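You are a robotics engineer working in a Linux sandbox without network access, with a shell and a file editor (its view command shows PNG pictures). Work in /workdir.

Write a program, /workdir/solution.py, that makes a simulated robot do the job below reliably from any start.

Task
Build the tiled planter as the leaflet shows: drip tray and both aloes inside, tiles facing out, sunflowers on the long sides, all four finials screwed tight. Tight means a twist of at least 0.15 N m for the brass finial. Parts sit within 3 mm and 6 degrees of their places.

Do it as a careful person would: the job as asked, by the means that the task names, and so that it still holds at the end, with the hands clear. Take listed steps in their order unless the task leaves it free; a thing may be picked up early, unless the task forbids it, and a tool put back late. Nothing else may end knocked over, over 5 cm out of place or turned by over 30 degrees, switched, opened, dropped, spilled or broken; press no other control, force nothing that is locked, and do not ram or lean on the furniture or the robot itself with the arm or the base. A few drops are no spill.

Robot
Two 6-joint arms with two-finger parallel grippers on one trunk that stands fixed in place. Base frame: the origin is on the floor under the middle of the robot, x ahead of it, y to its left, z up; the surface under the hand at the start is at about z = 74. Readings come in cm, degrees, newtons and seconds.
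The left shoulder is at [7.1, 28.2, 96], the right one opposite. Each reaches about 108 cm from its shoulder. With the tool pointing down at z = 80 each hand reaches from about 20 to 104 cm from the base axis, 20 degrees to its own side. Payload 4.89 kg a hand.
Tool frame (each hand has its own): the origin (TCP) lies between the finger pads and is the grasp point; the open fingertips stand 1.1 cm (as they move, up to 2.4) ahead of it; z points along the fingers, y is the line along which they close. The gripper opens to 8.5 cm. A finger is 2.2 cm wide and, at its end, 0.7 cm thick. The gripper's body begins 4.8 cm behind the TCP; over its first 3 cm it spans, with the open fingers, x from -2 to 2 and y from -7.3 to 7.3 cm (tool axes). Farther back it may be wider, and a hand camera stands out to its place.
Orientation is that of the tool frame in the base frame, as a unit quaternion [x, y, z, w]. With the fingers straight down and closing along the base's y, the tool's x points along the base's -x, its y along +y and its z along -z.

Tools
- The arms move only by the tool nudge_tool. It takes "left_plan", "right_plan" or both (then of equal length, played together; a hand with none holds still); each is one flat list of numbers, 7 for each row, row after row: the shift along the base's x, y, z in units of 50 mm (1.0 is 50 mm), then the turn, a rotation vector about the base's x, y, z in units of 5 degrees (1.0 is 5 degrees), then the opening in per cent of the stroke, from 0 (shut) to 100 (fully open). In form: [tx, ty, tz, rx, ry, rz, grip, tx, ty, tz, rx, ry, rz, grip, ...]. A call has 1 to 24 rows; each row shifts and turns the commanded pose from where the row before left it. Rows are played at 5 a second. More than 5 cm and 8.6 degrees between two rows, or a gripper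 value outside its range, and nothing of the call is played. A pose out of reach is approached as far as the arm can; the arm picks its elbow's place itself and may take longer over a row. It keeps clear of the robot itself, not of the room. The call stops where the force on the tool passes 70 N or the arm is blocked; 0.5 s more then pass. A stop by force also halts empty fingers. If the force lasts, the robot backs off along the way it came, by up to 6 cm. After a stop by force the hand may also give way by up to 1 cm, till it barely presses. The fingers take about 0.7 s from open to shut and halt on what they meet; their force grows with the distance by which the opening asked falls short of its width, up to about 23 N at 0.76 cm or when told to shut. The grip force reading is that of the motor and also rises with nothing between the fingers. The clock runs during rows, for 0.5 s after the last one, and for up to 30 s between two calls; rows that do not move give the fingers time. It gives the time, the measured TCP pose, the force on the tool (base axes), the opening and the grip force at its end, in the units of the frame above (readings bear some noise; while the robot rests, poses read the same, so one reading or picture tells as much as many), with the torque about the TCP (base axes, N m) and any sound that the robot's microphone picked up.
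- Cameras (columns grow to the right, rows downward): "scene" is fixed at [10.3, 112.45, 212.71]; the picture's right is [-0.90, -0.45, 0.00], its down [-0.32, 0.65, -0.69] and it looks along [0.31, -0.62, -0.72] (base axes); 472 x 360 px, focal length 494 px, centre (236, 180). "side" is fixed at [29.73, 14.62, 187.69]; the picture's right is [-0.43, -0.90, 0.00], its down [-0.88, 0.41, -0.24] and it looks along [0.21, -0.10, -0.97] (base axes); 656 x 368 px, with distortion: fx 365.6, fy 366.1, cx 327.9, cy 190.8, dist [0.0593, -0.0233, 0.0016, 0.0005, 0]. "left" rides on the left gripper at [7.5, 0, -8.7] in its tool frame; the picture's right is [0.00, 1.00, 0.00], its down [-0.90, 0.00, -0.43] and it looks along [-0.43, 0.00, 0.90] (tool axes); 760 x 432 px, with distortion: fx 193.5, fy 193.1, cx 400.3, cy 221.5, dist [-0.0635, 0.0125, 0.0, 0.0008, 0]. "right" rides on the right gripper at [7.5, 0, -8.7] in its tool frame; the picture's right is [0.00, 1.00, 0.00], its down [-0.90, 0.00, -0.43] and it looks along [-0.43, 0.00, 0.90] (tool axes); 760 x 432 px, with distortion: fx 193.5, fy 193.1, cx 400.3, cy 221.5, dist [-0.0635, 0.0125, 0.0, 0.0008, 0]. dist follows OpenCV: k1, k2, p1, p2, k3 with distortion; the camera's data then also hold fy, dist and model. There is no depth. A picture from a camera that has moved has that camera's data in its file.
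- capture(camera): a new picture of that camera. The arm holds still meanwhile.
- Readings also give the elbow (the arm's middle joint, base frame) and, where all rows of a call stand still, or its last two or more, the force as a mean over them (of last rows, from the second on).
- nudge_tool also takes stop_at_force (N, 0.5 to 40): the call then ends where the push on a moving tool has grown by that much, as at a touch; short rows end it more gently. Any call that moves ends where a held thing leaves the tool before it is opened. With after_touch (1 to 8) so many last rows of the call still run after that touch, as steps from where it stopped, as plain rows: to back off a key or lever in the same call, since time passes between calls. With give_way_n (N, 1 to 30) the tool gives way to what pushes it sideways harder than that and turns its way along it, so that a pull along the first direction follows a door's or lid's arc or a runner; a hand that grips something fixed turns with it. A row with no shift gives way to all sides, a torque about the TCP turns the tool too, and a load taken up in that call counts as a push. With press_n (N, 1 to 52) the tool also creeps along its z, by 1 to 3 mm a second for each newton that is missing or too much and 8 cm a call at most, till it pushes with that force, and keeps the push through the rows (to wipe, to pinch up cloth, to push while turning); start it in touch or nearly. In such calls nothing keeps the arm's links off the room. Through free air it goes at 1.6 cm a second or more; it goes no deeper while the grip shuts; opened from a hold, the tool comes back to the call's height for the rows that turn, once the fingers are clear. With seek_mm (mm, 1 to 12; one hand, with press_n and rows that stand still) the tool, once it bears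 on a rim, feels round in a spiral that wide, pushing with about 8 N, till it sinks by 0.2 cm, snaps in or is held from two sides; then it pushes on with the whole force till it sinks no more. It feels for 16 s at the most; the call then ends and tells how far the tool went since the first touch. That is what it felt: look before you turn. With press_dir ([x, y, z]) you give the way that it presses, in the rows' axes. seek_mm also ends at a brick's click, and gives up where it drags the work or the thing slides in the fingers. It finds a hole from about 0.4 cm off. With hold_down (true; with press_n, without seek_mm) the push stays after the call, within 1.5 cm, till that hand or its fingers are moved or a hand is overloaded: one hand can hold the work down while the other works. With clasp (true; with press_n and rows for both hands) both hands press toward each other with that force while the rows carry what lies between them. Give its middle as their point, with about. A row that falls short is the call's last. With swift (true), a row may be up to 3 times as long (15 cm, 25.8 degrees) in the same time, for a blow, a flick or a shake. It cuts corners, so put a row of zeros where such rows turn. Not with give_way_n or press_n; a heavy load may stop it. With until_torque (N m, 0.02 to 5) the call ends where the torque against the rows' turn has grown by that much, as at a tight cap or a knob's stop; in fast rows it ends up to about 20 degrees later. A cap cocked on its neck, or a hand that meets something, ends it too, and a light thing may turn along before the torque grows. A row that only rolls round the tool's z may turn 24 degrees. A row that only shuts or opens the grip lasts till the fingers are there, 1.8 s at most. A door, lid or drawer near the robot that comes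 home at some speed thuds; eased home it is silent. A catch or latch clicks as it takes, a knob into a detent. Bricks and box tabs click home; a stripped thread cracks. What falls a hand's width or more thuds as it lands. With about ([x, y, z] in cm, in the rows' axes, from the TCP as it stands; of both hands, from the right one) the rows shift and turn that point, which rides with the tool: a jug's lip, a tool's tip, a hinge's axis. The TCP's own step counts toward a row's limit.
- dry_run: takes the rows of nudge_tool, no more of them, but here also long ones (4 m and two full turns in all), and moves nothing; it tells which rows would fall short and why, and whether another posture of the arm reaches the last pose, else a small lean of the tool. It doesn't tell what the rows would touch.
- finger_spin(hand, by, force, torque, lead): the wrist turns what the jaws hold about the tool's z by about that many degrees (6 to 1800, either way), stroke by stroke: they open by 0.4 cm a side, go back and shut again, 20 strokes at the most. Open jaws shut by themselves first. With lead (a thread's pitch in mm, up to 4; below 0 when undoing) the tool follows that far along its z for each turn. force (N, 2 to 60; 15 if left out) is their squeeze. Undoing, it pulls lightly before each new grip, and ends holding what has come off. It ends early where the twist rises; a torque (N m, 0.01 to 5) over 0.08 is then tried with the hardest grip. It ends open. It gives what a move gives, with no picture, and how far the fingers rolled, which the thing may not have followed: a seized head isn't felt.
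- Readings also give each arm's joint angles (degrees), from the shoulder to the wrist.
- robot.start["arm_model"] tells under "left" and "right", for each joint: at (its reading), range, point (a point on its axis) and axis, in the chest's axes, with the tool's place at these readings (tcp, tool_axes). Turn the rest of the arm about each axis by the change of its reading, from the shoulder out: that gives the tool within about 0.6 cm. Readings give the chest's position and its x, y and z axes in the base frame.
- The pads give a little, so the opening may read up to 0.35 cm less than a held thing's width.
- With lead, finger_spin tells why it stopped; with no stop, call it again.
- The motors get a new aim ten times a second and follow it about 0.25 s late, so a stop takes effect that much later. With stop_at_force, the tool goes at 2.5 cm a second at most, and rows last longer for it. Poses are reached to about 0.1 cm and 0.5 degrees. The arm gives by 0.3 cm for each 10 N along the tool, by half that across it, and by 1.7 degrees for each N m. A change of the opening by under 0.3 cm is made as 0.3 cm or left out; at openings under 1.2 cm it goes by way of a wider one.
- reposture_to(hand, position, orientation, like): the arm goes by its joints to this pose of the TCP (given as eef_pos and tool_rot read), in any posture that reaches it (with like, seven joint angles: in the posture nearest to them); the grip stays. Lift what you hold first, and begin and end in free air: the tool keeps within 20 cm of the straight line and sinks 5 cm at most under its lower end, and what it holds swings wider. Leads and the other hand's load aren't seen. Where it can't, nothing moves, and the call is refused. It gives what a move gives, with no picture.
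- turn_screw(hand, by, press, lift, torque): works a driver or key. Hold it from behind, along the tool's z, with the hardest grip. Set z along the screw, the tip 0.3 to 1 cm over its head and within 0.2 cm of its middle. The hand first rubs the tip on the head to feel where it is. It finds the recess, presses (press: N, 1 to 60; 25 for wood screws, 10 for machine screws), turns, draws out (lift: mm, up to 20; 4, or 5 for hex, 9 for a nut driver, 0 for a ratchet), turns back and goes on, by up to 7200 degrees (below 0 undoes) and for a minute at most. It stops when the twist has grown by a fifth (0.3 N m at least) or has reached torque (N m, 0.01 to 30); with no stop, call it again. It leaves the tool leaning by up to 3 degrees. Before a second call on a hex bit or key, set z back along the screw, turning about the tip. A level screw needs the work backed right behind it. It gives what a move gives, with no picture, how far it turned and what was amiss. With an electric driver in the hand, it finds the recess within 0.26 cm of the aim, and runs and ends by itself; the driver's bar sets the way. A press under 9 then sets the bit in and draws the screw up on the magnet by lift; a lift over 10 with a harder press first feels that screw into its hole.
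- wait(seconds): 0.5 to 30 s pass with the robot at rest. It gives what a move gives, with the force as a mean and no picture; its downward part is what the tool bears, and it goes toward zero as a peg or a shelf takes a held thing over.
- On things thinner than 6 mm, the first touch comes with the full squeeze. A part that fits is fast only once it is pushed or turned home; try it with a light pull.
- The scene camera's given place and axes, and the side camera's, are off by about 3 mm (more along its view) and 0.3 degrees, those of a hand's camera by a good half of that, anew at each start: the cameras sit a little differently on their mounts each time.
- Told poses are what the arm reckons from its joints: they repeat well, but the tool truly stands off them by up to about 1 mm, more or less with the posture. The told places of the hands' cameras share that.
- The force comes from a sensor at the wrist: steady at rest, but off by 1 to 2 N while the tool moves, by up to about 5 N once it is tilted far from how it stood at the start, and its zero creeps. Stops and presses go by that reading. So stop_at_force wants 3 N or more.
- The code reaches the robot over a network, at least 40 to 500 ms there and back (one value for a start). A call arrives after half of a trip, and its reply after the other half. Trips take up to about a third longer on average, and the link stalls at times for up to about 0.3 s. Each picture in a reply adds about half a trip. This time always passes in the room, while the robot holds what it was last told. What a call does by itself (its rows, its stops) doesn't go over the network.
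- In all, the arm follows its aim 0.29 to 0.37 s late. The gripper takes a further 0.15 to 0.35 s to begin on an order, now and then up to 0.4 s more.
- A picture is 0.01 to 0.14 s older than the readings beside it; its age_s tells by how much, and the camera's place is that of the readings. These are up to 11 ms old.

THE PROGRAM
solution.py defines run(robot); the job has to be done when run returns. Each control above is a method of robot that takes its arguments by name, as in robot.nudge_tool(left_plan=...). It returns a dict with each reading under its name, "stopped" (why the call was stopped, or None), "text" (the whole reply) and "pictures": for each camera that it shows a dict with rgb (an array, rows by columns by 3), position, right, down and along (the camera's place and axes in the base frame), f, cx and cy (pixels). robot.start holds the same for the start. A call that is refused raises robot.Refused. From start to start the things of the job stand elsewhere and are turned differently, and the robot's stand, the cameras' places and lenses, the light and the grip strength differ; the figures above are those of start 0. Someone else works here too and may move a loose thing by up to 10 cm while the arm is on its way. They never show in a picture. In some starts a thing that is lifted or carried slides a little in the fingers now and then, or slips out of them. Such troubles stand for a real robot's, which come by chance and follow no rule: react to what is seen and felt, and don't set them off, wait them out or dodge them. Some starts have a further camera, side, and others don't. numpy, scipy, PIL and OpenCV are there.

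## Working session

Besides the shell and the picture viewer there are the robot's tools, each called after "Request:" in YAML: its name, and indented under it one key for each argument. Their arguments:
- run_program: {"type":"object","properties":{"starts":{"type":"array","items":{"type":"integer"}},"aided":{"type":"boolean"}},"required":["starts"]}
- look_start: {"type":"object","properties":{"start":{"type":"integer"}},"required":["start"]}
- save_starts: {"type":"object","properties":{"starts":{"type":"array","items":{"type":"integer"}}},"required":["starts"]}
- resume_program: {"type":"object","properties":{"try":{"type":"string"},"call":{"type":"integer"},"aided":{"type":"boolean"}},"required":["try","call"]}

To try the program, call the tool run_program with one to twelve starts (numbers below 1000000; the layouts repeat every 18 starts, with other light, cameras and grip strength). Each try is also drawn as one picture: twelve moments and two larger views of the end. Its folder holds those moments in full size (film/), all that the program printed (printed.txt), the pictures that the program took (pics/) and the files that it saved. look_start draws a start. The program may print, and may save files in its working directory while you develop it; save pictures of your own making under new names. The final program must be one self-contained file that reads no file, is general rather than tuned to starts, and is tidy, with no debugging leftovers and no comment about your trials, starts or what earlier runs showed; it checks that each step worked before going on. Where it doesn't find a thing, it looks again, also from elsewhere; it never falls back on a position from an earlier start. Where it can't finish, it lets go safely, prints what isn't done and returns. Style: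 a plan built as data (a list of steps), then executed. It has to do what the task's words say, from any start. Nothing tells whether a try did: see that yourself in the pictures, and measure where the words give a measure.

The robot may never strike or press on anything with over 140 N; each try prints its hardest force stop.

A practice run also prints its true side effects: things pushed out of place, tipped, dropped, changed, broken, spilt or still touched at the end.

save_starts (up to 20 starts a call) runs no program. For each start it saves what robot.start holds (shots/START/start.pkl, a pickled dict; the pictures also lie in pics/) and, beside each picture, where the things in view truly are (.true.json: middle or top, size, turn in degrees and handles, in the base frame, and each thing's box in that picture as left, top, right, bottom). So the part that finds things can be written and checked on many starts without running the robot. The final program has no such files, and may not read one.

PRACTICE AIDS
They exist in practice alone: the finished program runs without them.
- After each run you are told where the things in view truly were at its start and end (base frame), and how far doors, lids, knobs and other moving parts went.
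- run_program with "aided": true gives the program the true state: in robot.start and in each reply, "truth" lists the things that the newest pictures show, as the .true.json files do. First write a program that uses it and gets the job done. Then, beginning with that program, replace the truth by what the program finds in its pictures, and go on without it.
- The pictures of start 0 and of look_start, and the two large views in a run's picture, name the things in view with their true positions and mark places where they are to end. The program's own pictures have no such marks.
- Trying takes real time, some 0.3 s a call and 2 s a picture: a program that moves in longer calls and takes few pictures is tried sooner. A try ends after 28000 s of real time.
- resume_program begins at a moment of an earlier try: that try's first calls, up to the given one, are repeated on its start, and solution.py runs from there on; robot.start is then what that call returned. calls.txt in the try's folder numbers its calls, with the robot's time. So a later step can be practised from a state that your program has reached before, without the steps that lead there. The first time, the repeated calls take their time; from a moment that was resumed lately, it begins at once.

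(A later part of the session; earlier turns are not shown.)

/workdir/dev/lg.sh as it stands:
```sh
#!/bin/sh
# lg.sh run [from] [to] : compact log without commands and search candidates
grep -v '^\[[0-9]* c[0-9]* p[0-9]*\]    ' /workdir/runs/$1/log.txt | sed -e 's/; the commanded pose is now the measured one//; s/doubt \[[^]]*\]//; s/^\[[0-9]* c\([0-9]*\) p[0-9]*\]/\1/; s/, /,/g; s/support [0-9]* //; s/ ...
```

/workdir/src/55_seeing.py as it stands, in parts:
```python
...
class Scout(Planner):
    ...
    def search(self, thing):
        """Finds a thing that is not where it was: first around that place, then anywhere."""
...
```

Request:
run_program:
  starts: [31,32,33,34,35,36,37,38,39,40,41,42]
  aided: true

```text
start 31: the program ran to its end; ended at 1142 s after 501 calls; force stops 0; side effects: none; picture: runs/016_start31/film.png
truly, at the start (base frame, cm): planter base middle [75.3, -9.3, 80.1], turned -82.0 degrees; grooved post middle [51.3, 26.6, 78.1], turned -125.0 degrees; grooved post middle [81.1, 25.4, 78.1], turned -12.0 degrees; grooved post middle [77.8, 6.2, 78.1], turned 23.0 degrees; grooved post middle [64.2, 21.9, 78.1], turned 21.0 degrees; grooved post middle [56.1, 34.4, 78.1], turned 138.0 degrees; grooved post middle [50.3, 11.5, 78.1], turned 71.0 degrees; sunflower tile middle [55.5, 13.5, 78.6], turned -90.0 degrees; sunflower tile middle [63.5, 13.5, 78.6], turned -90.0 degrees; sunflower tile middle [67.5, 13.5, 78.6], turned -90.0 degrees; sunflower tile middle [75.5, 13.5, 78.6], turned -90.0 degrees; daisy tile middle [59.5, 13.5, 78.6], turned -90.0 degrees; daisy tile middle [71.5, 13.5, 78.6], turned -90.0 degrees; zinc drip tray middle [60.3, -38.5, 75.7], turned -102.0 degrees; potted aloe middle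 [48.8, -19.5, 80.4], turned 145.0 degrees; potted aloe middle [62.2, -16.4, 80.4], turned 173.0 degrees
truly, at the end (base frame, cm): planter base middle [66.3, -4.9, 80.1], turned -42.0 degrees; grooved post middle [63.2, -8.3, 79.9], turned -132.0 degrees; grooved post middle [62.6, 4.7, 79.9], turned -48.0 degrees; grooved post middle [70.1, -14.4, 79.9], turned 48.0 degrees; grooved post middle [69.4, -1.5, 79.9], turned -43.0 degrees; grooved post middle [56.4, -2.1, 79.9], turned 48.0 degrees; grooved post middle [76.2, -7.7, 79.9], turned 49.0 degrees; sunflower tile middle [55.5, 13.5, 78.6], turned -90.0 degrees; sunflower tile middle [63.5, 13.3, 78.6], turned 90.0 degrees; sunflower tile middle [67.5, 13.5, 78.6], turned -90.0 degrees; sunflower tile middle [72.7, -4.6, 80.1], turned 137.0 degrees; daisy tile middle [59.5, 13.5, 78.6], turned -90.0 degrees; daisy tile middle [71.5, 13.5, 78.6], turned -90.0 degrees; zinc drip tray middle [66.3, -4.8, 77.5], turned -42.0 degrees; potted aloe middle [62.8, -1.7, 82.6], turned -153.0 degrees; potted aloe middle [69.7, -8.0, 82.6], turned 10.0 degrees
fit post 3 of 6: the post does not sit right
fit post 5 of 6: the post does not sit right
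fit sunflower tile 2 of 4: the sunflower tile does not go in
fit sunflower tile 2 of 4: the flowers on the tiles could not be told apart
fit sunflower tile 2 of 4: the flowers on the tiles could not be told apart
fit sunflower tile 2 of 4: the flowers on the tiles could not be told apart
fit sunflower tile 2 of 4: the flowers on the tiles could not be told apart
Not done: 'fit sunflower tile 2 of 4' and the 12 steps after it.

start 32: the program ran to its end; ended at 2361 s after 851 calls; force stops 0; side effects: none; picture: runs/016_start32/film.png
truly, at the start (base frame, cm): planter base middle [78.0, -12.4, 80.1], turned -104.0 degrees; grooved post middle [59.7, -1.2, 78.1], turned -159.0 degrees; grooved post middle [60.6, 26.8, 78.1], turned -168.0 degrees; grooved post middle [88.8, 4.8, 78.1], turned 145.0 degrees; grooved post middle [65.3, 18.7, 78.1], turned 36.0 degrees; grooved post middle [65.3, 34.6, 78.1], turned -35.0 degrees; grooved post middle [89.0, 14.9, 78.1], turned 2.0 degrees; sunflower tile middle [60.3, 6.4, 78.6], turned -91.0 degrees; sunflower tile middle [68.3, 6.2, 78.6], turned -91.0 degrees; sunflower tile middle [72.3, 6.2, 78.6], turned -91.0 degrees; sunflower tile middle [80.3, 6.0, 78.6], turned -91.0 degrees; daisy tile middle [64.3, 6.3, 78.6], turned -91.0 degrees; daisy tile middle [76.3, 6.1, 78.6], turned -91.0 degrees; zinc drip tray middle [65.0, -43.0, 75.7], turned -91.0 degrees; potted aloe middle [59.1, -17.4, 80.4], turned 63.0 degrees; potted aloe middle [56.2, -33.0, 80.4], turned -85.0 degrees
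truly, at the end (base frame, cm): planter base middle [68.4, -10.1, 80.1], turned -101.0 degrees; grooved post middle [62.1, -18.2, 79.9], turned 171.0 degrees; grooved post middle [72.9, -10.9, 79.9], turned 170.0 degrees; grooved post middle [65.6, -0.1, 79.9], turned 75.0 degrees; grooved post middle [71.1, -19.9, 79.9], turned -12.0 degrees; grooved post middle [63.9, -9.1, 79.9], turned -11.0 degrees; grooved post middle [74.7, -1.9, 79.9], turned -6.0 degrees; sunflower tile middle [73.9, -6.5, 80.1], turned 77.0 degrees; sunflower tile middle [63.0, -13.7, 80.1], turned -101.0 degrees; sunflower tile middle [64.7, -4.7, 80.1], turned -100.0 degrees; sunflower tile middle [72.0, -15.5, 80.1], turned 79.0 degrees; daisy tile middle [70.2, -1.1, 80.1], turned 169.0 degrees; daisy tile middle [66.7, -18.9, 80.1], turned -11.0 degrees; zinc drip tray middle [68.4, -10.0, 77.5], turned -101.0 degrees; potted aloe middle [69.3, -5.8, 82.6], turned -141.0 degrees; potted aloe middle [67.5, -14.4, 82.6], turned -52.0 degrees
stand the base within reach: the base did not arrive at its site
fit aloe 1 of 2: the aloe slipped out of the fingers
fit post 1 of 6: the post does not go in
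fit sunflower tile 2 of 4: the sunflower tile does not go in
fit daisy tile 2 of 2: the daisy tile does not go in
screw on finial 3 of 4: the finial can't be set down as it is held
screw on finial 3 of 4: the fingers missed the finial
screw on finial 3 of 4: the fingers missed the finial
screw on finial 3 of 4: the finial does not go in
screw on finial 3 of 4: the finial does not go in
Not done: 'screw on finial 3 of 4' and the 2 steps after it.

start 33: the program ran to its end; ended at 686 s after 277 calls; force stops 0; side effects: none; picture: runs/016_start33/film.png
truly, at the start (base frame, cm): planter base middle [65.7, -6.0, 80.1], turned -2.0 degrees; grooved post middle [63.3, 5.2, 78.1], turned 170.0 degrees; grooved post middle [57.5, 39.7, 78.1], turned -74.0 degrees; grooved post middle [73.2, 7.7, 78.1], turned -71.0 degrees; grooved post middle [45.8, 0.0, 78.1], turned -16.0 degrees; grooved post middle [60.4, 32.6, 78.1], turned 0.0 degrees; grooved post middle [55.4, 30.6, 78.1], turned -58.0 degrees; sunflower tile middle [50.2, 22.7, 78.6], turned -100.0 degrees; sunflower tile middle [58.1, 21.2, 78.6], turned -100.0 degrees; sunflower tile middle [62.0, 20.5, 78.6], turned -100.0 degrees; sunflower tile middle [69.9, 19.1, 78.6], turned -100.0 degrees; daisy tile middle [54.1, 22.0, 78.6], turned -100.0 degrees; daisy tile middle [65.9, 19.8, 78.6], turned -100.0 degrees; zinc drip tray middle [60.1, -29.0, 75.7], turned -86.0 degrees; potted aloe middle [43.0, -12.6, 80.4], turned -71.0 degrees; potted aloe middle [46.1, -36.2, 80.4], turned 39.0 degrees
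truly, at the end (base frame, cm): planter base middle [65.7, -6.0, 80.1], turned -2.0 degrees; grooved post middle [74.8, -10.9, 79.9], turned 178.0 degrees; grooved post middle [42.1, -8.0, 78.1], turned -92.0 degrees; grooved post middle [75.0, -1.7, 79.9], turned -92.0 degrees; grooved post middle [56.8, -1.1, 79.9], turned -92.0 degrees; grooved post middle [65.9, -1.4, 79.9], turned -2.0 degrees; grooved post middle [65.6, -10.6, 79.9], turned -92.0 degrees; sunflower tile middle [50.2, 22.7, 78.6], turned -100.0 degrees; sunflower tile middle [58.1, 21.2, 78.6], turned -100.0 degrees; sunflower tile middle [62.0, 20.5, 78.6], turned -100.0 degrees; sunflower tile middle [69.9, 19.1, 78.6], turned -100.0 degrees; daisy tile middle [54.1, 22.0, 78.6], turned -100.0 degrees; daisy tile middle [65.9, 19.8, 78.6], turned -100.0 degrees; zinc drip tray middle [65.6, -6.0, 77.5], turned -2.0 degrees; potted aloe middle [70.4, -6.2, 82.6], turned -133.0 degrees; potted aloe middle [61.0, -5.9, 82.6], turned 172.0 degrees
fit post 5 of 6: the post does not go in
fit post 6 of 6: there is no way to bring the post to its place
fit post 6 of 6: there is no way to bring the post to its place
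fit post 6 of 6: there is no way to bring the post to its place
fit post 6 of 6: there is no way to bring the post to its place
fit post 6 of 6: there is no way to bring the post to its place
Not done: 'fit post 6 of 6' and the 14 steps after it.

start 34: the program ran to its end; ended at 2426 s after 731 calls; force stops 0; side effects: none; picture: runs/016_start34/film.png
truly, at the start (base frame, cm): planter base middle [65.8, 3.5, 80.1], turned 58.0 degrees; grooved post middle [65.1, 45.3, 78.1], turned 167.0 degrees; grooved post middle [83.7, 37.3, 78.1], turned 124.0 degrees; grooved post middle [76.4, 44.9, 78.1], turned -35.0 degrees; grooved post middle [50.2, 38.5, 78.1], turned -24.0 degrees; grooved post middle [75.4, 39.4, 78.1], turned -105.0 degrees; grooved post middle [44.0, 13.9, 78.1], turned 99.0 degrees; sunflower tile middle [50.7, 27.9, 78.6], turned -99.0 degrees; sunflower tile middle [58.6, 26.7, 78.6], turned -99.0 degrees; sunflower tile middle [62.6, 26.1, 78.6], turned -99.0 degrees; sunflower tile middle [70.5, 24.9, 78.6], turned -99.0 degrees; daisy tile middle [54.7, 27.3, 78.6], turned -99.0 degrees; daisy tile middle [66.6, 25.5, 78.6], turned -99.0 degrees; zinc drip tray middle [55.7, -23.0, 75.7], turned -87.0 degrees; potted aloe middle [53.3, -39.9, 80.4], turned 54.0 degrees; potted aloe middle [45.9, -1.6, 80.4], turned 176.0 degrees
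truly, at the end (base frame, cm): planter base middle [65.7, 3.7, 80.1], turned 58.0 degrees; grooved post middle [61.7, 6.1, 79.9], turned 148.0 degrees; grooved post middle [66.6, 13.9, 79.9], turned 58.0 degrees; grooved post middle [74.5, 9.0, 79.9], turned -119.0 degrees; grooved post middle [56.9, -1.6, 79.9], turned -31.0 degrees; grooved post middle [69.5, 1.2, 79.9], turned 148.0 degrees; grooved post middle [64.6, -6.5, 79.9], turned 58.0 degrees; sunflower tile middle [64.1, 10.0, 80.1], turned -122.0 degrees; sunflower tile middle [59.2, 2.3, 80.1], turned -122.0 degrees; sunflower tile middle [72.0, 5.1, 80.1], turned 57.0 degrees; sunflower tile middle [67.0, -2.5, 80.1], turned 58.0 degrees; daisy tile middle [70.5, 11.5, 80.1], turned 147.0 degrees; daisy tile middle [60.8, -4.0, 80.1], turned -31.0 degrees; zinc drip tray middle [65.6, 3.7, 77.5], turned -122.0 degrees; potted aloe middle [68.1, 7.7, 82.6], turned 156.0 degrees; potted aloe middle [63.2, -0.2, 82.6], turned 160.0 degrees
fit post 3 of 6: the post slipped out of the fingers
fit post 5 of 6: the post does not go in
fit daisy tile 2 of 2: the daisy tile does not go in
The planter is built.

start 35: the program ran to its end; ended at 2109 s after 691 calls; force stops 0; side effects: none; picture: runs/016_start35/film.png
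truly, at the start (base frame, cm): planter base middle [73.3, -6.0, 80.1], turned -6.0 degrees; grooved post middle [70.1, 39.9, 78.1], turned 133.0 degrees; grooved post middle [92.3, 32.0, 78.1], turned 143.0 degrees; grooved post middle [83.8, 7.6, 78.1], turned 125.0 degrees; grooved post middle [65.3, 34.1, 78.1], turned -75.0 degrees; grooved post middle [74.9, 44.9, 78.1], turned 140.0 degrees; grooved post middle [90.6, 21.8, 78.1], turned -1.0 degrees; sunflower tile middle [61.3, 26.8, 78.6], turned -97.0 degrees; sunflower tile middle [69.2, 25.8, 78.6], turned -97.0 degrees; sunflower tile middle [73.2, 25.4, 78.6], turned -97.0 degrees; sunflower tile middle [81.1, 24.4, 78.6], turned -97.0 degrees; daisy tile middle [65.2, 26.3, 78.6], turned -97.0 degrees; daisy tile middle [77.1, 24.9, 78.6], turned -97.0 degrees; zinc drip tray middle [68.7, -27.4, 75.7], turned -88.0 degrees; potted aloe middle [56.5, -20.1, 80.4], turned -52.0 degrees; potted aloe middle [64.2, -42.6, 80.4], turned -97.0 degrees
truly, at the end (base frame, cm): planter base middle [66.0, -7.9, 80.1], turned 4.0 degrees; grooved post middle [75.5, -11.8, 79.9], turned 95.0 degrees; grooved post middle [57.2, -13.1, 79.9], turned -177.0 degrees; grooved post middle [74.9, -2.6, 79.9], turned -174.0 degrees; grooved post middle [65.7, -3.3, 79.9], turned 4.0 degrees; grooved post middle [66.3, -12.5, 79.9], turned 94.0 degrees; grooved post middle [56.5, -4.0, 79.9], turned 6.0 degrees; sunflower tile middle [61.2, -3.6, 80.1], turned -176.0 degrees; sunflower tile middle [70.2, -2.9, 80.1], turned -176.0 degrees; sunflower tile middle [70.8, -12.1, 80.1], turned 4.0 degrees; sunflower tile middle [61.8, -12.8, 80.1], turned 5.0 degrees; daisy tile middle [56.9, -8.5, 80.1], turned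 -86.0 degrees; daisy tile middle [75.3, -7.2, 80.1], turned 94.0 degrees; zinc drip tray middle [66.2, -7.9, 77.5], turned 4.0 degrees; potted aloe middle [70.6, -7.7, 82.6], turned 27.0 degrees; potted aloe middle [61.7, -8.3, 82.6], turned 12.0 degrees
fit frame 1 of 1: the frame does not go in
screw on finial 4 of 4: the finial can't be set down as it is held
The planter is built.

start 36: the program ran to its end; ended at 1531 s after 650 calls; force stops 0; side effects: none; picture: runs/016_start36/film.png
truly, at the start (base frame, cm): planter base middle [68.5, -3.0, 80.1], turned -90.0 degrees; grooved post middle [69.4, 32.1, 78.1], turned 118.0 degrees; grooved post middle [57.1, 29.1, 78.1], turned 50.0 degrees; grooved post middle [82.3, 28.1, 78.1], turned -57.0 degrees; grooved post middle [56.0, 37.3, 78.1], turned -89.0 degrees; grooved post middle [48.8, 29.6, 78.1], turned 71.0 degrees; grooved post middle [72.6, 27.1, 78.1], turned 154.0 degrees; sunflower tile middle [55.0, 16.9, 78.6], turned -84.0 degrees; sunflower tile middle [63.0, 17.7, 78.6], turned -84.0 degrees; sunflower tile middle [67.0, 18.1, 78.6], turned -84.0 degrees; sunflower tile middle [74.9, 19.0, 78.6], turned -84.0 degrees; daisy tile middle [59.0, 17.3, 78.6], turned -84.0 degrees; daisy tile middle [70.9, 18.6, 78.6], turned -84.0 degrees; zinc drip tray middle [62.7, -29.3, 75.7], turned -88.0 degrees; potted aloe middle [51.7, -31.4, 80.4], turned -41.0 degrees; potted aloe middle [53.4, -13.0, 80.4], turned 91.0 degrees
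truly, at the end (base frame, cm): planter base middle [68.6, -2.9, 80.1], turned -90.0 degrees; grooved post middle [64.0, -2.9, 79.9], turned 90.0 degrees; grooved post middle [63.9, -12.0, 79.9], turned 90.0 degrees; grooved post middle [73.1, -3.0, 79.9], turned -90.0 degrees; grooved post middle [64.0, 6.3, 79.9], turned -90.0 degrees; grooved post middle [73.2, 6.3, 79.9], turned 89.0 degrees; grooved post middle [73.2, -12.1, 79.9], turned -179.0 degrees; sunflower tile middle [64.0, 1.6, 80.1], turned -90.0 degrees; sunflower tile middle [64.0, -7.5, 80.1], turned -90.0 degrees; sunflower tile middle [73.2, -7.5, 80.1], turned 90.0 degrees; sunflower tile middle [73.2, 1.5, 80.1], turned 89.0 degrees; daisy tile middle [68.6, 6.3, 80.1], turned -179.0 degrees; daisy tile middle [68.4, -12.1, 80.1], turned 0.0 degrees; zinc drip tray middle [68.6, -2.8, 77.5], turned -90.0 degrees; potted aloe middle [68.8, 1.7, 82.6], turned 94.0 degrees; potted aloe middle [68.6, -7.5, 82.6], turned 121.0 degrees
fit frame 1 of 1: the frame is not to be seen in its place
fit frame 1 of 1: the base was not found again
fit frame 1 of 1: the base was not found again
fit frame 1 of 1: the base was not found again
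fit frame 1 of 1: the base was not found again
Not done: 'fit frame 1 of 1' and the 5 steps after it.

start 37: the program ran to its end; ended at 1508 s after 609 calls; force stops 0; side effects: none; picture: runs/016_start37/film.png
truly, at the start (base frame, cm): planter base middle [80.1, -2.9, 80.1], turned 2.0 degrees; grooved post middle [86.8, 33.9, 78.1], turned -10.0 degrees; grooved post middle [77.8, 39.4, 78.1], turned 77.0 degrees; grooved post middle [73.9, 46.5, 78.1], turned 167.0 degrees; grooved post middle [86.6, 12.0, 78.1], turned 31.0 degrees; grooved post middle [70.6, 28.9, 78.1], turned -72.0 degrees; grooved post middle [89.7, 23.3, 78.1], turned -130.0 degrees; sunflower tile middle [59.7, 13.5, 78.6], turned -70.0 degrees; sunflower tile middle [67.2, 16.3, 78.6], turned -70.0 degrees; sunflower tile middle [71.0, 17.7, 78.6], turned -70.0 degrees; sunflower tile middle [78.5, 20.4, 78.6], turned -70.0 degrees; daisy tile middle [63.5, 14.9, 78.6], turned -70.0 degrees; daisy tile middle [74.7, 19.1, 78.6], turned -70.0 degrees; zinc drip tray middle [80.2, -20.6, 75.7], turned -117.0 degrees; potted aloe middle [60.8, -20.6, 80.4], turned 157.0 degrees; potted aloe middle [58.4, -32.0, 80.4], turned -101.0 degrees
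truly, at the end (base frame, cm): planter base middle [75.7, -1.3, 80.1], turned 60.0 degrees; grooved post middle [79.6, -3.6, 79.9], turned -30.0 degrees; grooved post middle [71.7, 1.0, 79.9], turned 60.0 degrees; grooved post middle [76.3, 8.9, 79.9], turned 150.0 degrees; grooved post middle [67.1, -6.9, 79.9], turned -31.0 degrees; grooved post middle [75.0, -11.6, 79.9], turned -120.0 degrees; grooved post middle [84.2, 4.3, 79.9], turned -120.0 degrees; sunflower tile middle [69.4, -3.0, 80.1], turned -121.0 degrees; sunflower tile middle [77.3, -7.5, 80.1], turned 60.0 degrees; sunflower tile middle [81.9, 0.4, 80.1], turned 60.0 degrees; sunflower tile middle [73.9, 5.0, 80.1], turned -120.0 degrees; daisy tile middle [71.0, -9.2, 80.1], turned -30.0 degrees; daisy tile middle [80.2, 6.7, 80.1], turned 150.0 degrees; zinc drip tray middle [75.6, -1.4, 77.5], turned -120.0 degrees; potted aloe middle [73.3, -5.3, 82.6], turned -128.0 degrees; potted aloe middle [77.9, 2.6, 82.6], turned 19.0 degrees
stand the base within reach: the finial can't be set down as it is held
fit daisy tile 2 of 2: the daisy tile slipped out of the fingers
fit daisy tile 2 of 2: the right arm was stopped: it fell short of its aim
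fit frame 1 of 1: the frame slipped out of the fingers
fit frame 1 of 1: the frame is not to be seen in its place
fit frame 1 of 1: the base was not found again
fit frame 1 of 1: the base was not found again
fit frame 1 of 1: the base was not found again
Not done: 'fit frame 1 of 1' and the 5 steps after it.

start 38: the program ran to its end; ended at 2190 s after 708 calls; force stops 0; side effects: none; picture: runs/016_start38/film.png
truly, at the start (base frame, cm): planter base middle [85.9, 1.0, 80.1], turned -93.0 degrees; grooved post middle [62.4, 32.8, 78.1], turned -27.0 degrees; grooved post middle [82.0, 32.8, 78.1], turned -88.0 degrees; grooved post middle [84.9, 48.6, 78.1], turned 109.0 degrees; grooved post middle [79.1, 39.2, 78.1], turned 110.0 degrees; grooved post middle [73.4, 8.6, 78.1], turned 97.0 degrees; grooved post middle [90.6, 40.2, 78.1], turned -167.0 degrees; sunflower tile middle [69.8, 23.5, 78.6], turned -90.0 degrees; sunflower tile middle [77.8, 23.6, 78.6], turned -90.0 degrees; sunflower tile middle [81.8, 23.6, 78.6], turned -90.0 degrees; sunflower tile middle [89.8, 23.7, 78.6], turned -90.0 degrees; daisy tile middle [73.8, 23.6, 78.6], turned -90.0 degrees; daisy tile middle [85.8, 23.6, 78.6], turned -90.0 degrees; zinc drip tray middle [77.5, -23.7, 75.7], turned -90.0 degrees; potted aloe middle [70.9, -4.1, 80.4], turned 177.0 degrees; potted aloe middle [73.4, -43.0, 80.4], turned 47.0 degrees
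truly, at the end (base frame, cm): planter base middle [75.5, 6.8, 80.1], turned -26.0 degrees; grooved post middle [77.5, 10.8, 79.9], turned -26.0 degrees; grooved post middle [81.8, -1.4, 79.9], turned -116.0 degrees; grooved post middle [65.3, 6.6, 79.9], turned 64.0 degrees; grooved post middle [73.5, 2.6, 79.9], turned 64.0 degrees; grooved post middle [85.8, 6.9, 79.9], turned 64.0 degrees; grooved post middle [69.2, 14.8, 79.9], turned 155.0 degrees; sunflower tile middle [73.4, 12.7, 80.1], turned 154.0 degrees; sunflower tile middle [77.6, 0.6, 80.1], turned -26.0 degrees; sunflower tile middle [81.6, 8.8, 80.1], turned 155.0 degrees; sunflower tile middle [69.4, 4.5, 80.1], turned -26.0 degrees; daisy tile middle [67.3, 10.7, 80.1], turned -116.0 degrees; daisy tile middle [83.8, 2.6, 80.1], turned 65.0 degrees; zinc drip tray middle [75.6, 6.7, 77.5], turned -26.0 degrees; potted aloe middle [79.7, 4.8, 82.6], turned 138.0 degrees; potted aloe middle [71.3, 8.7, 82.6], turned 96.0 degrees
fit daisy tile 1 of 2: the daisy tile does not go in
screw on finial 3 of 4: the finial can't be set down as it is held
The planter is built.

start 39: the program ran to its end; ended at 1399 s after 599 calls; force stops 0; side effects: none; picture: runs/016_start39/film.png
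truly, at the start (base frame, cm): planter base middle [86.4, 3.2, 80.1], turned -90.0 degrees; grooved post middle [104.5, 36.6, 78.1], turned 7.0 degrees; grooved post middle [94.2, 23.9, 78.1], turned -141.0 degrees; grooved post middle [67.8, 10.3, 78.1], turned -80.0 degrees; grooved post middle [76.8, 40.4, 78.1], turned 149.0 degrees; grooved post middle [82.7, 45.8, 78.1], turned -155.0 degrees; grooved post middle [93.8, 30.3, 78.1], turned -179.0 degrees; sunflower tile middle [68.7, 20.9, 78.6], turned -82.0 degrees; sunflower tile middle [76.6, 21.9, 78.6], turned -82.0 degrees; sunflower tile middle [80.6, 22.5, 78.6], turned -82.0 degrees; sunflower tile middle [88.5, 23.6, 78.6], turned -82.0 degrees; daisy tile middle [72.6, 21.4, 78.6], turned -82.0 degrees; daisy tile middle [84.5, 23.0, 78.6], turned -82.0 degrees; zinc drip tray middle [76.9, -32.7, 75.7], turned 139.0 degrees; potted aloe middle [64.6, -18.7, 80.4], turned -171.0 degrees; potted aloe middle [70.1, -2.2, 80.4], turned -103.0 degrees
truly, at the end (base frame, cm): planter base middle [74.4, 6.4, 80.1], turned -178.0 degrees; grooved post middle [83.4, 11.4, 79.9], turned -88.0 degrees; grooved post middle [74.2, 11.0, 79.9], turned -177.0 degrees; grooved post middle [65.4, 1.4, 79.9], turned -177.0 degrees; grooved post middle [65.1, 10.6, 79.9], turned -178.0 degrees; grooved post middle [74.6, 1.8, 79.9], turned -177.0 degrees; grooved post middle [83.7, 2.2, 79.9], turned -177.0 degrees; sunflower tile middle [70.0, 1.7, 80.1], turned 2.0 degrees; sunflower tile middle [79.1, 2.0, 80.1], turned 3.0 degrees; sunflower tile middle [69.7, 10.9, 80.1], turned -178.0 degrees; sunflower tile middle [78.8, 11.3, 80.1], turned -178.0 degrees; daisy tile middle [65.2, 6.1, 80.1], turned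 -88.0 degrees; daisy tile middle [83.5, 6.9, 80.1], turned 92.0 degrees; zinc drip tray middle [74.4, 6.4, 77.5], turned -178.0 degrees; potted aloe middle [79.1, 6.5, 82.6], turned -154.0 degrees; potted aloe middle [69.8, 6.2, 82.6], turned -117.0 degrees
fit post 4 of 6: the post slipped out of the fingers
screw on finial 1 of 4: the finial slipped out of the fingers
screw on finial 1 of 4: the finial slipped out of the fingers
screw on finial 1 of 4: the fingers missed the finial
screw on finial 1 of 4: the fingers missed the finial
screw on finial 1 of 4: the finial does not go in
Not done: 'screw on finial 1 of 4' and the 4 steps after it.

start 40: the program ran to its end; ended at 2001 s after 712 calls; force stops 0; side effects: none; picture: runs/016_start40/film.png
truly, at the start (base frame, cm): planter base middle [79.4, 0.6, 80.1], turned -35.0 degrees; grooved post middle [80.7, 35.5, 78.1], turned -25.0 degrees; grooved post middle [89.1, 30.0, 78.1], turned -172.0 degrees; grooved post middle [91.0, 44.1, 78.1], turned -92.0 degrees; grooved post middle [57.5, 14.5, 78.1], turned -62.0 degrees; grooved post middle [71.3, 39.8, 78.1], turned 168.0 degrees; grooved post middle [91.4, 19.7, 78.1], turned -83.0 degrees; sunflower tile middle [66.1, 22.3, 78.6], turned -88.0 degrees; sunflower tile middle [74.1, 22.6, 78.6], turned -88.0 degrees; sunflower tile middle [78.1, 22.8, 78.6], turned -88.0 degrees; sunflower tile middle [86.1, 23.1, 78.6], turned -88.0 degrees; daisy tile middle [70.1, 22.5, 78.6], turned -88.0 degrees; daisy tile middle [82.1, 22.9, 78.6], turned -88.0 degrees; zinc drip tray middle [68.5, -38.7, 75.7], turned -52.0 degrees; potted aloe middle [61.7, -9.2, 80.4], turned -90.0 degrees; potted aloe middle [70.8, -18.6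, 80.4], turned 158.0 degrees
truly, at the end (base frame, cm): planter base middle [76.2, 5.2, 80.1], turned -94.0 degrees; grooved post middle [80.7, 4.9, 79.9], turned -3.0 degrees; grooved post middle [71.0, -3.7, 79.9], turned 174.0 degrees; grooved post middle [81.4, 14.0, 79.9], turned -93.0 degrees; grooved post middle [80.2, -4.3, 79.9], turned -93.0 degrees; grooved post middle [71.7, 5.5, 79.9], turned 174.0 degrees; grooved post middle [72.2, 14.6, 79.9], turned -93.0 degrees; sunflower tile middle [81.1, 9.5, 80.1], turned 85.0 degrees; sunflower tile middle [71.9, 10.1, 80.1], turned -93.0 degrees; sunflower tile middle [80.4, 0.3, 80.1], turned 86.0 degrees; sunflower tile middle [71.4, 0.9, 80.1], turned -94.0 degrees; daisy tile middle [75.6, -4.1, 80.1], turned -3.0 degrees; daisy tile middle [76.9, 14.3, 80.1], turned 176.0 degrees; zinc drip tray middle [76.2, 5.2, 77.5], turned -94.0 degrees; potted aloe middle [76.2, 0.4, 82.6], turned 26.0 degrees; potted aloe middle [76.8, 9.7, 82.6], turned -71.0 degrees
fit sunflower tile 1 of 4: the sunflower tile does not go in
fit sunflower tile 1 of 4: the sunflower tile does not go in
fit sunflower tile 2 of 4: the sunflower tile does not go in
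fit sunflower tile 2 of 4: the sunflower tile does not go in
fit sunflower tile 2 of 4: the sunflower tile does not go in
fit daisy tile 2 of 2: the daisy tile does not go in
screw on finial 1 of 4: the finial can't be set down as it is held
screw on finial 1 of 4: the finial did not come tight
screw on finial 1 of 4: the finial did not come tight
screw on finial 1 of 4: the finial did not come tight
screw on finial 1 of 4: the finial did not come tight
Not done: 'screw on finial 1 of 4' and the 4 steps after it.

start 41: the program ran to its end; ended at 1642 s after 724 calls; force stops 0; side effects: none; picture: runs/016_start41/film.png
truly, at the start (base frame, cm): planter base middle [74.7, -14.4, 80.1], turned 104.0 degrees; grooved post middle [86.3, 3.2, 78.1], turned 59.0 degrees; grooved post middle [71.7, 17.2, 78.1], turned -88.0 degrees; grooved post middle [48.7, 29.9, 78.1], turned -110.0 degrees; grooved post middle [69.2, 24.3, 78.1], turned -117.0 degrees; grooved post middle [59.6, 17.7, 78.1], turned -157.0 degrees; grooved post middle [70.8, 35.0, 78.1], turned 33.0 degrees; sunflower tile middle [54.9, 10.0, 78.6], turned -91.0 degrees; sunflower tile middle [62.9, 9.9, 78.6], turned -91.0 degrees; sunflower tile middle [66.9, 9.8, 78.6], turned -91.0 degrees; sunflower tile middle [74.9, 9.7, 78.6], turned -91.0 degrees; daisy tile middle [58.9, 9.9, 78.6], turned -91.0 degrees; daisy tile middle [70.9, 9.7, 78.6], turned -91.0 degrees; zinc drip tray middle [63.0, -40.8, 75.7], turned -90.0 degrees; potted aloe middle [53.3, -32.4, 80.4], turned -105.0 degrees; potted aloe middle [50.1, -41.2, 80.4], turned 128.0 degrees
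truly, at the end (base frame, cm): planter base middle [68.9, -9.9, 80.1], turned 54.0 degrees; grooved post middle [78.1, -5.2, 79.9], turned 138.0 degrees; grooved post middle [70.6, 0.3, 79.9], turned -121.0 degrees; grooved post middle [65.2, -7.2, 79.9], turned -127.0 degrees; grooved post middle [59.7, -14.6, 79.9], turned -129.0 degrees; grooved post middle [67.2, -20.0, 79.9], turned 54.0 degrees; grooved post middle [72.5, -12.6, 79.9], turned -38.0 degrees; sunflower tile middle [67.9, -3.5, 80.1], turned -126.0 degrees; sunflower tile middle [62.5, -11.0, 80.1], turned -126.0 degrees; sunflower tile middle [75.3, -8.9, 80.1], turned 54.0 degrees; sunflower tile middle [69.9, -16.3, 80.1], turned 54.0 degrees; daisy tile middle [74.3, -2.3, 80.1], turned 144.0 degrees; daisy tile middle [63.5, -17.4, 80.1], turned -36.0 degrees; zinc drip tray middle [68.8, -9.9, 77.5], turned -126.0 degrees; potted aloe middle [66.0, -13.7, 82.6], turned -96.0 degrees; potted aloe middle [71.7, -6.5, 82.6], turned -114.0 degrees
stand the base within reach: the finial can't be set down as it is held
stand the base within reach: the finial can't be set down as it is held
fit post 2 of 6: the post does not go in
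fit post 2 of 6: the post does not go in
fit sunflower tile 2 of 4: the sunflower tile does not go in
screw on finial 1 of 4: the fingers missed the finial
screw on finial 1 of 4: the fingers missed the finial
screw on finial 1 of 4: the finial does not go in
screw on finial 1 of 4: the finial does not go in
screw on finial 1 of 4: the fingers missed the finial
Not done: 'screw on finial 1 of 4' and the 4 steps after it.

start 42: the program ran to its end; ended at 1773 s after 663 calls; force stops 0; side effects: none; picture: runs/016_start42/film.png
truly, at the start (base frame, cm): planter base middle [67.4, 3.4, 80.1], turned -94.0 degrees; grooved post middle [50.0, 46.7, 78.1], turned -46.0 degrees; grooved post middle [50.5, 40.6, 78.1], turned 174.0 degrees; grooved post middle [54.8, 12.0, 78.1], turned -171.0 degrees; grooved post middle [54.1, 17.2, 78.1], turned 41.0 degrees; grooved post middle [69.4, 43.1, 78.1], turned 27.0 degrees; grooved post middle [60.3, 37.4, 78.1], turned -40.0 degrees; sunflower tile middle [53.4, 24.7, 78.6], turned -89.0 degrees; sunflower tile middle [61.4, 24.8, 78.6], turned -89.0 degrees; sunflower tile middle [65.4, 24.8, 78.6], turned -89.0 degrees; sunflower tile middle [73.4, 24.9, 78.6], turned -89.0 degrees; daisy tile middle [57.4, 24.7, 78.6], turned -89.0 degrees; daisy tile middle [69.4, 24.9, 78.6], turned -89.0 degrees; zinc drip tray middle [58.9, -29.9, 75.7], turned 7.0 degrees; potted aloe middle [47.6, -14.6, 80.4], turned 110.0 degrees; potted aloe middle [64.5, -41.0, 80.4], turned 177.0 degrees
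truly, at the end (base frame, cm): planter base middle [67.2, 3.4, 80.1], turned -94.0 degrees; grooved post middle [63.2, 12.9, 79.9], turned -92.0 degrees; grooved post middle [72.3, 12.3, 79.9], turned 84.0 degrees; grooved post middle [71.2, -6.0, 79.9], turned 86.0 degrees; grooved post middle [62.0, -5.4, 79.9], turned 86.0 degrees; grooved post middle [62.6, 3.7, 79.9], turned -4.0 degrees; grooved post middle [71.7, 3.2, 79.9], turned -93.0 degrees; sunflower tile middle [62.9, 8.3, 80.1], turned -94.0 degrees; sunflower tile middle [72.0, 7.7, 80.1], turned 86.0 degrees; sunflower tile middle [62.3, -0.8, 80.1], turned -93.0 degrees; sunflower tile middle [71.5, -1.4, 80.1], turned 87.0 degrees; daisy tile middle [67.7, 12.7, 80.1], turned 176.0 degrees; daisy tile middle [66.6, -5.6, 80.1], turned -4.0 degrees; zinc drip tray middle [67.2, 3.6, 77.5], turned 86.0 degrees; potted aloe middle [66.8, -1.1, 82.6], turned 61.0 degrees; potted aloe middle [67.4, 8.2, 82.6], turned -36.0 degrees
stand the base within reach: the finial slipped out of the fingers
fit sunflower tile 2 of 4: the sunflower tile does not go in
screw on finial 2 of 4: the fingers missed the finial
screw on finial 2 of 4: the finial slipped out of the fingers
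screw on finial 2 of 4: the finial does not go in
screw on finial 2 of 4: the finial does not go in
screw on finial 2 of 4: the finial can't be set down as it is held
Not done: 'screw on finial 2 of 4' and the 3 steps after it.
```

```bash
cd /workdir; awk '{print $1,$4,$NF}' /tmp/mon.txt | sort -k2 -n | tail -1; for s in 31 32 34 35; do grep '== ' runs/016_start$s/log.txt | tail -1; done; cat > dev/ev.sh <<'EOF'
#!/bin/sh
# ev.sh run pattern before after : compact log around the n-th match
W=${W:-190} /workdir/dev/lg.sh $1 1 5000 | grep -B${3:-8} -A${4:-3} -m${5:-1} "$2"
EOF
chmod +x dev/ev.sh; dev/ev.sh 016_start31 'does not sit' 14 4
```

```text
Mem: 3446 3623
[959 c403 p77] == 14 fit sunflower tile 2 of 4 t881.0 cpu 82 mem 166
[2663 c748 p145] == 24 screw on finial 3 of 4 t2118.5 cpu 91 mem 165
[3149 c728 p139] == 26 stand clear t2416.2 cpu 97 mem 165
[2924 c689 p136] == 26 stand clear t2104.4 cpu 87 mem 165
221   grasp opening 2.41 of 2.4 err [0,0.01,-0.03][-0.4,0.2,0.1] F [ 0.3 -1.   0.9]
224   hold post [0.05,0,0.05][0.3,-0.1,-0.1] foot [ 0.04 -0.04  0.05] score 0.64 TRUTH d[0.05,0.01,-0.06] yaw -0 tilt 1/1
224   hold post [-0.06,0,0.24][0.3,0.3,0] foot [-0.02 -0.04  0.24] score 0.71 TRUTH d[0.12,-0.05,-0.25] yaw -0 tilt 1/1
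224   base [66.36,-4.9,74.0][0,0,137.7] moved [-0.07,0.01,0][0,0,0.1] z -0.00 score 0.61 TRUTH d[-0.04,0,0.05] yaw -0 tilt 0/0
229   insert post left 1.53 lateral [ 0.06 -0.03] F [0.9 0.5 1.5] TRUTH d[0.08,-0.05,-0.04] yaw -0 tilt 1/0
233 MISMATCH grooved post [69.4,-1.5,81.5] yaw -42.0 tilt 1 by 1.6
233   base [66.33,-4.87,74.0][0,0,137.6] moved [0.04,0,0][0,0,-0.1] z -0.04 score 0.59 TRUTH d[-0.07,0.03,0.05] yaw -0 tilt 0/0
233   misfit post [-0.12,0,1.32][0.7,-0.4,-0.3] score [0.51,0.5,0.69,0.66] TRUTH d[0.01,0,-1.57] yaw -0 tilt 1/0
236   base [66.32,-4.86,74.0][0,0,137.6] moved [0.01,-0.01,0][0,0,0] z -0.05 score 0.57 TRUTH d[-0.08,0.04,0.05] yaw -0 tilt 0/0
236   misfit post [-0.07,0.03,1.42][0.9,-0.1,-1.1] score [0.45,0.39,0.57,0.56] TRUTH d[0.01,0.02,-1.57] yaw -0 tilt 1/0
238   base [66.32,-4.86,74.0][0,0,137.6] moved [0,0,0][0,0,0] z -0.05 score 0.56 TRUTH d[-0.08,0.04,0.05] yaw -0 tilt 0/0
238   misfit post [0.03,-0.02,1.57][0.7,0.3,0.4] score [0.41,0.39,0.53,0.53] TRUTH d[0.01,0.01,-1.57] yaw -0 tilt 1/0
241   base [66.33,-4.87,74.0][0,0,137.7] moved [0,0,0][0,0,0] z -0.06 score 0.57 TRUTH d[-0.07,0.03,0.05] yaw -0 tilt 0/0
241   misfit post [0.03,-0.02,1.55][0.7,0.2,0.4] score [0.44,0.4,0.55,0.55] TRUTH d[0,0.01,-1.57] yaw -0 tilt 1/0
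241 SETBACK fit post 3 of 6: the post does not sit right 
241 take post [69.4,-1.45,77.38][0,0,137.7] left lean 0 cost 2.5 to [80.0,2.0,74.0][0,0,137.7]
244   refit post [69.39,-1.44,77.38][0,0,138.2] moved [0.01,-0.01,0][0,0,0.6] score 0.68 TRUTH d[-0.01,0.06,-0.02] yaw 0 tilt 1/0
249   grasp opening 2.41 of 2.4 err [0.02,-0.01,-0.08][0.2,-0.4,-0.3] F [1.1 0.4 1.1]
252   hold post [-0.01,-0.01,0.01][0.4,-0.4,-0.1] foot [-0.06 -0.05  0.01] score 0.71 TRUTH d[-0.05,0.05,-0.03] yaw -0 tilt 0/0
```

```bash
cd /workdir && cat > dev/hold.py <<'EOF'
import re,sys,glob,numpy as np
pat=sys.argv[1]; kinds=sys.argv[2].split(',')
for f in sorted(glob.glob(f'/workdir/runs/{pat}*/log.txt')):
    L=[l for l in open(f) if not re.match(r'\[\d+ c\d+ p\d+\]    ',l)]
    for i,l in enumerate(L):
        m=re.match(r'\[\d+ c(\d+) p\d+\]   hold (.*?) (\[.*?\])(\[.*?\]) foot .*? score (\S+) support (\d+) ?(?:TRUTH d(\[.*?\]) yaw (\S+) tilt (\S+))?',l)
        if not m or 'hold' in L[i-1]: continue
        n=re.match(r'\[\d+ c(\d+) p\d+\]   hold (.*?) (\[.*?\])(\[.*?\]) foot .*? score (\S+) support (\d+) ?(?:TRUTH d(\[.*?\]) yaw (\S+) tilt (\S+))?',L[i+1])
        if m.group(2).split()[-1] not in kinds: continue
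        d=np.array(eval(m.group(7))) if m.group(7) else np.zeros(3)
        if np.linalg.norm(d)>0.25 or float(n.group(5))-float(m.group(5))>0.1 or float(m.group(5))<0.45:
            nxt=next((x.split('] ',1)[1].strip() for x in L[i+2:i+8] if re.search('SETBACK|insert|seek|take',x)),'')
            c=lambda s:(s or '').replace(' ','').replace('-0.0,','0,').replace('0.0,','0,')
            print(f.split('/')[-2][-2:],m.group(1),m.group(2)[-6:],'firm',m.group(5),c(m.group(7)),m.group(9) or '','| loose',n.group(5),c(n.group(3)),c(n.group(4)),c(n.group(7)),n.group(9) or '','|',re.sub(r'lateral.*|at \[.*','',nxt)[:34])
EOF
python3 dev/hold.py 016 post,tray,aloe
```

```text
32 206 aloe firm 0.28 [-0.2,0,0.09] 5/1 | loose 0.64 [0.08,-0.05,-0.05] [1.4,-4.1,-0.8] [-0.28,0.09,0.08] 5/4 | insert aloe left 0.90 
33 121 aloe firm 0.44 [0.04,-0.06,-0.06] 1/0 | loose 0.48 [-0.62,0,-0.13] [0,0.1,0.0] [0.44,-0.44,-0.26] 1/0 | insert aloe left -0.01 
34 178 post firm 0.63 [0.03,0.05,0.14] 0/0 | loose 0.80 [0.05,0.07,0.21] [-0.1,0.2,0.1] [0.03,0.05,-0.06] 0/0 | insert post left 9.10 
35 117 aloe firm 0.37 [0.1,0.16,0.07] 0/0 | loose 0.46 [-0.47,-0.01,-0.13] [0,0,-0.0] [0.3,0.62,-0.07] 0/0 | insert aloe left 0.00 
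35 139 aloe firm 0.31 [-0.08,0.18,-0.0] 0/0 | loose 0.38 [-0.59,-0.01,-0.35] [0,1.0,-0.0] [-0.49,0.78,-0.0] 0/1 | insert aloe left -0.02 
36 112 aloe firm 0.26 [-0.14,0.24,0.03] 1/0 | loose 0.59 [0.45,-0.01,-0.42] [0,1.1,-0.0] [-0.02,0.12,0.63] 1/1 | insert aloe left -0.00 
40 90 aloe firm 0.21 [-0.15,0.14,-0.01] 0/0 | loose 0.27 [-0.59,0,-0.13] [0,-0.3,-0.0] [-0.42,0.66,-0.21] 0/0 | insert aloe left 0.01 
40 109 aloe firm 0.06 [-0.23,0.14,-0.03] 0/0 | loose 0.81 [0.23,0,0.19] [0,-0.2,0.0] [0.05,-0.03,-0.07] 0/0 | insert aloe left -0.00 
40 236 post firm 0.49 [0,-0.03,-0.03] 1/0 | loose 0.61 [-0.29,-0.06,0.31] [0.2,1.3,-0.2] [0.26,-0.1,-0.28] 1/1 | insert post left -0.03 
41 150 aloe firm 0.34 [0.25,0.03,0.02] 1/0 | loose 0.45 [-0.46,0,-0.09] [0,-0.1,-0.0] [0.67,0.11,-0.14] 1/0 | insert aloe left -0.01 
41 170 aloe firm 0.10 [-0.07,0.21,0.05] 0/0 | loose 0.68 [0.26,-0.03,0.04] [0,-0.4,-0.0] [0,-0.01,0.14] 0/0 | insert aloe left -0.00 
41 214 post firm 0.65 [-0.06,-0.04,0.09] 0/1 | loose 0.77 [-0.39,-0.03,0.31] [0.1,0.9,-0.0] [0.18,-0.21,-0.16] 0/1 | insert post left 10.46 
41 223 post firm 0.65 [-0.02,-0.11,-0.0] 0/1 | loose 0.78 [-0.41,-0.05,0.27] [0.1,0.9,-0.2] [0.22,-0.28,-0.23] 0/1 | take post [58.07, -30.11, 74.0][0.
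41 244 post firm 0.57 [0.16,0.04,-0.12] 1/0 | loose 0.67 [-0.11,-0.05,0.34] [-0.1,1.0,0.0] [0.24,0.16,-0.39] 1/1 | insert post left 10.46 
42 143 aloe firm 0.70 [-0.1,0.01,-0.08] 1/0 | loose 0.86 [-0.11,-0.01,-0.1] [0,0.2,-0.0] [-0.13,0.03,-0.04] 1/0 | insert aloe left -0.03 
42 225 post firm 0.49 [0.11,0.11,0.18] 0/0 | loose 0.63 [0,0.04,0.35] [0,2.9,0.1] [0.02,0.11,-0.15] 0/3 | insert post left 0.20 
```

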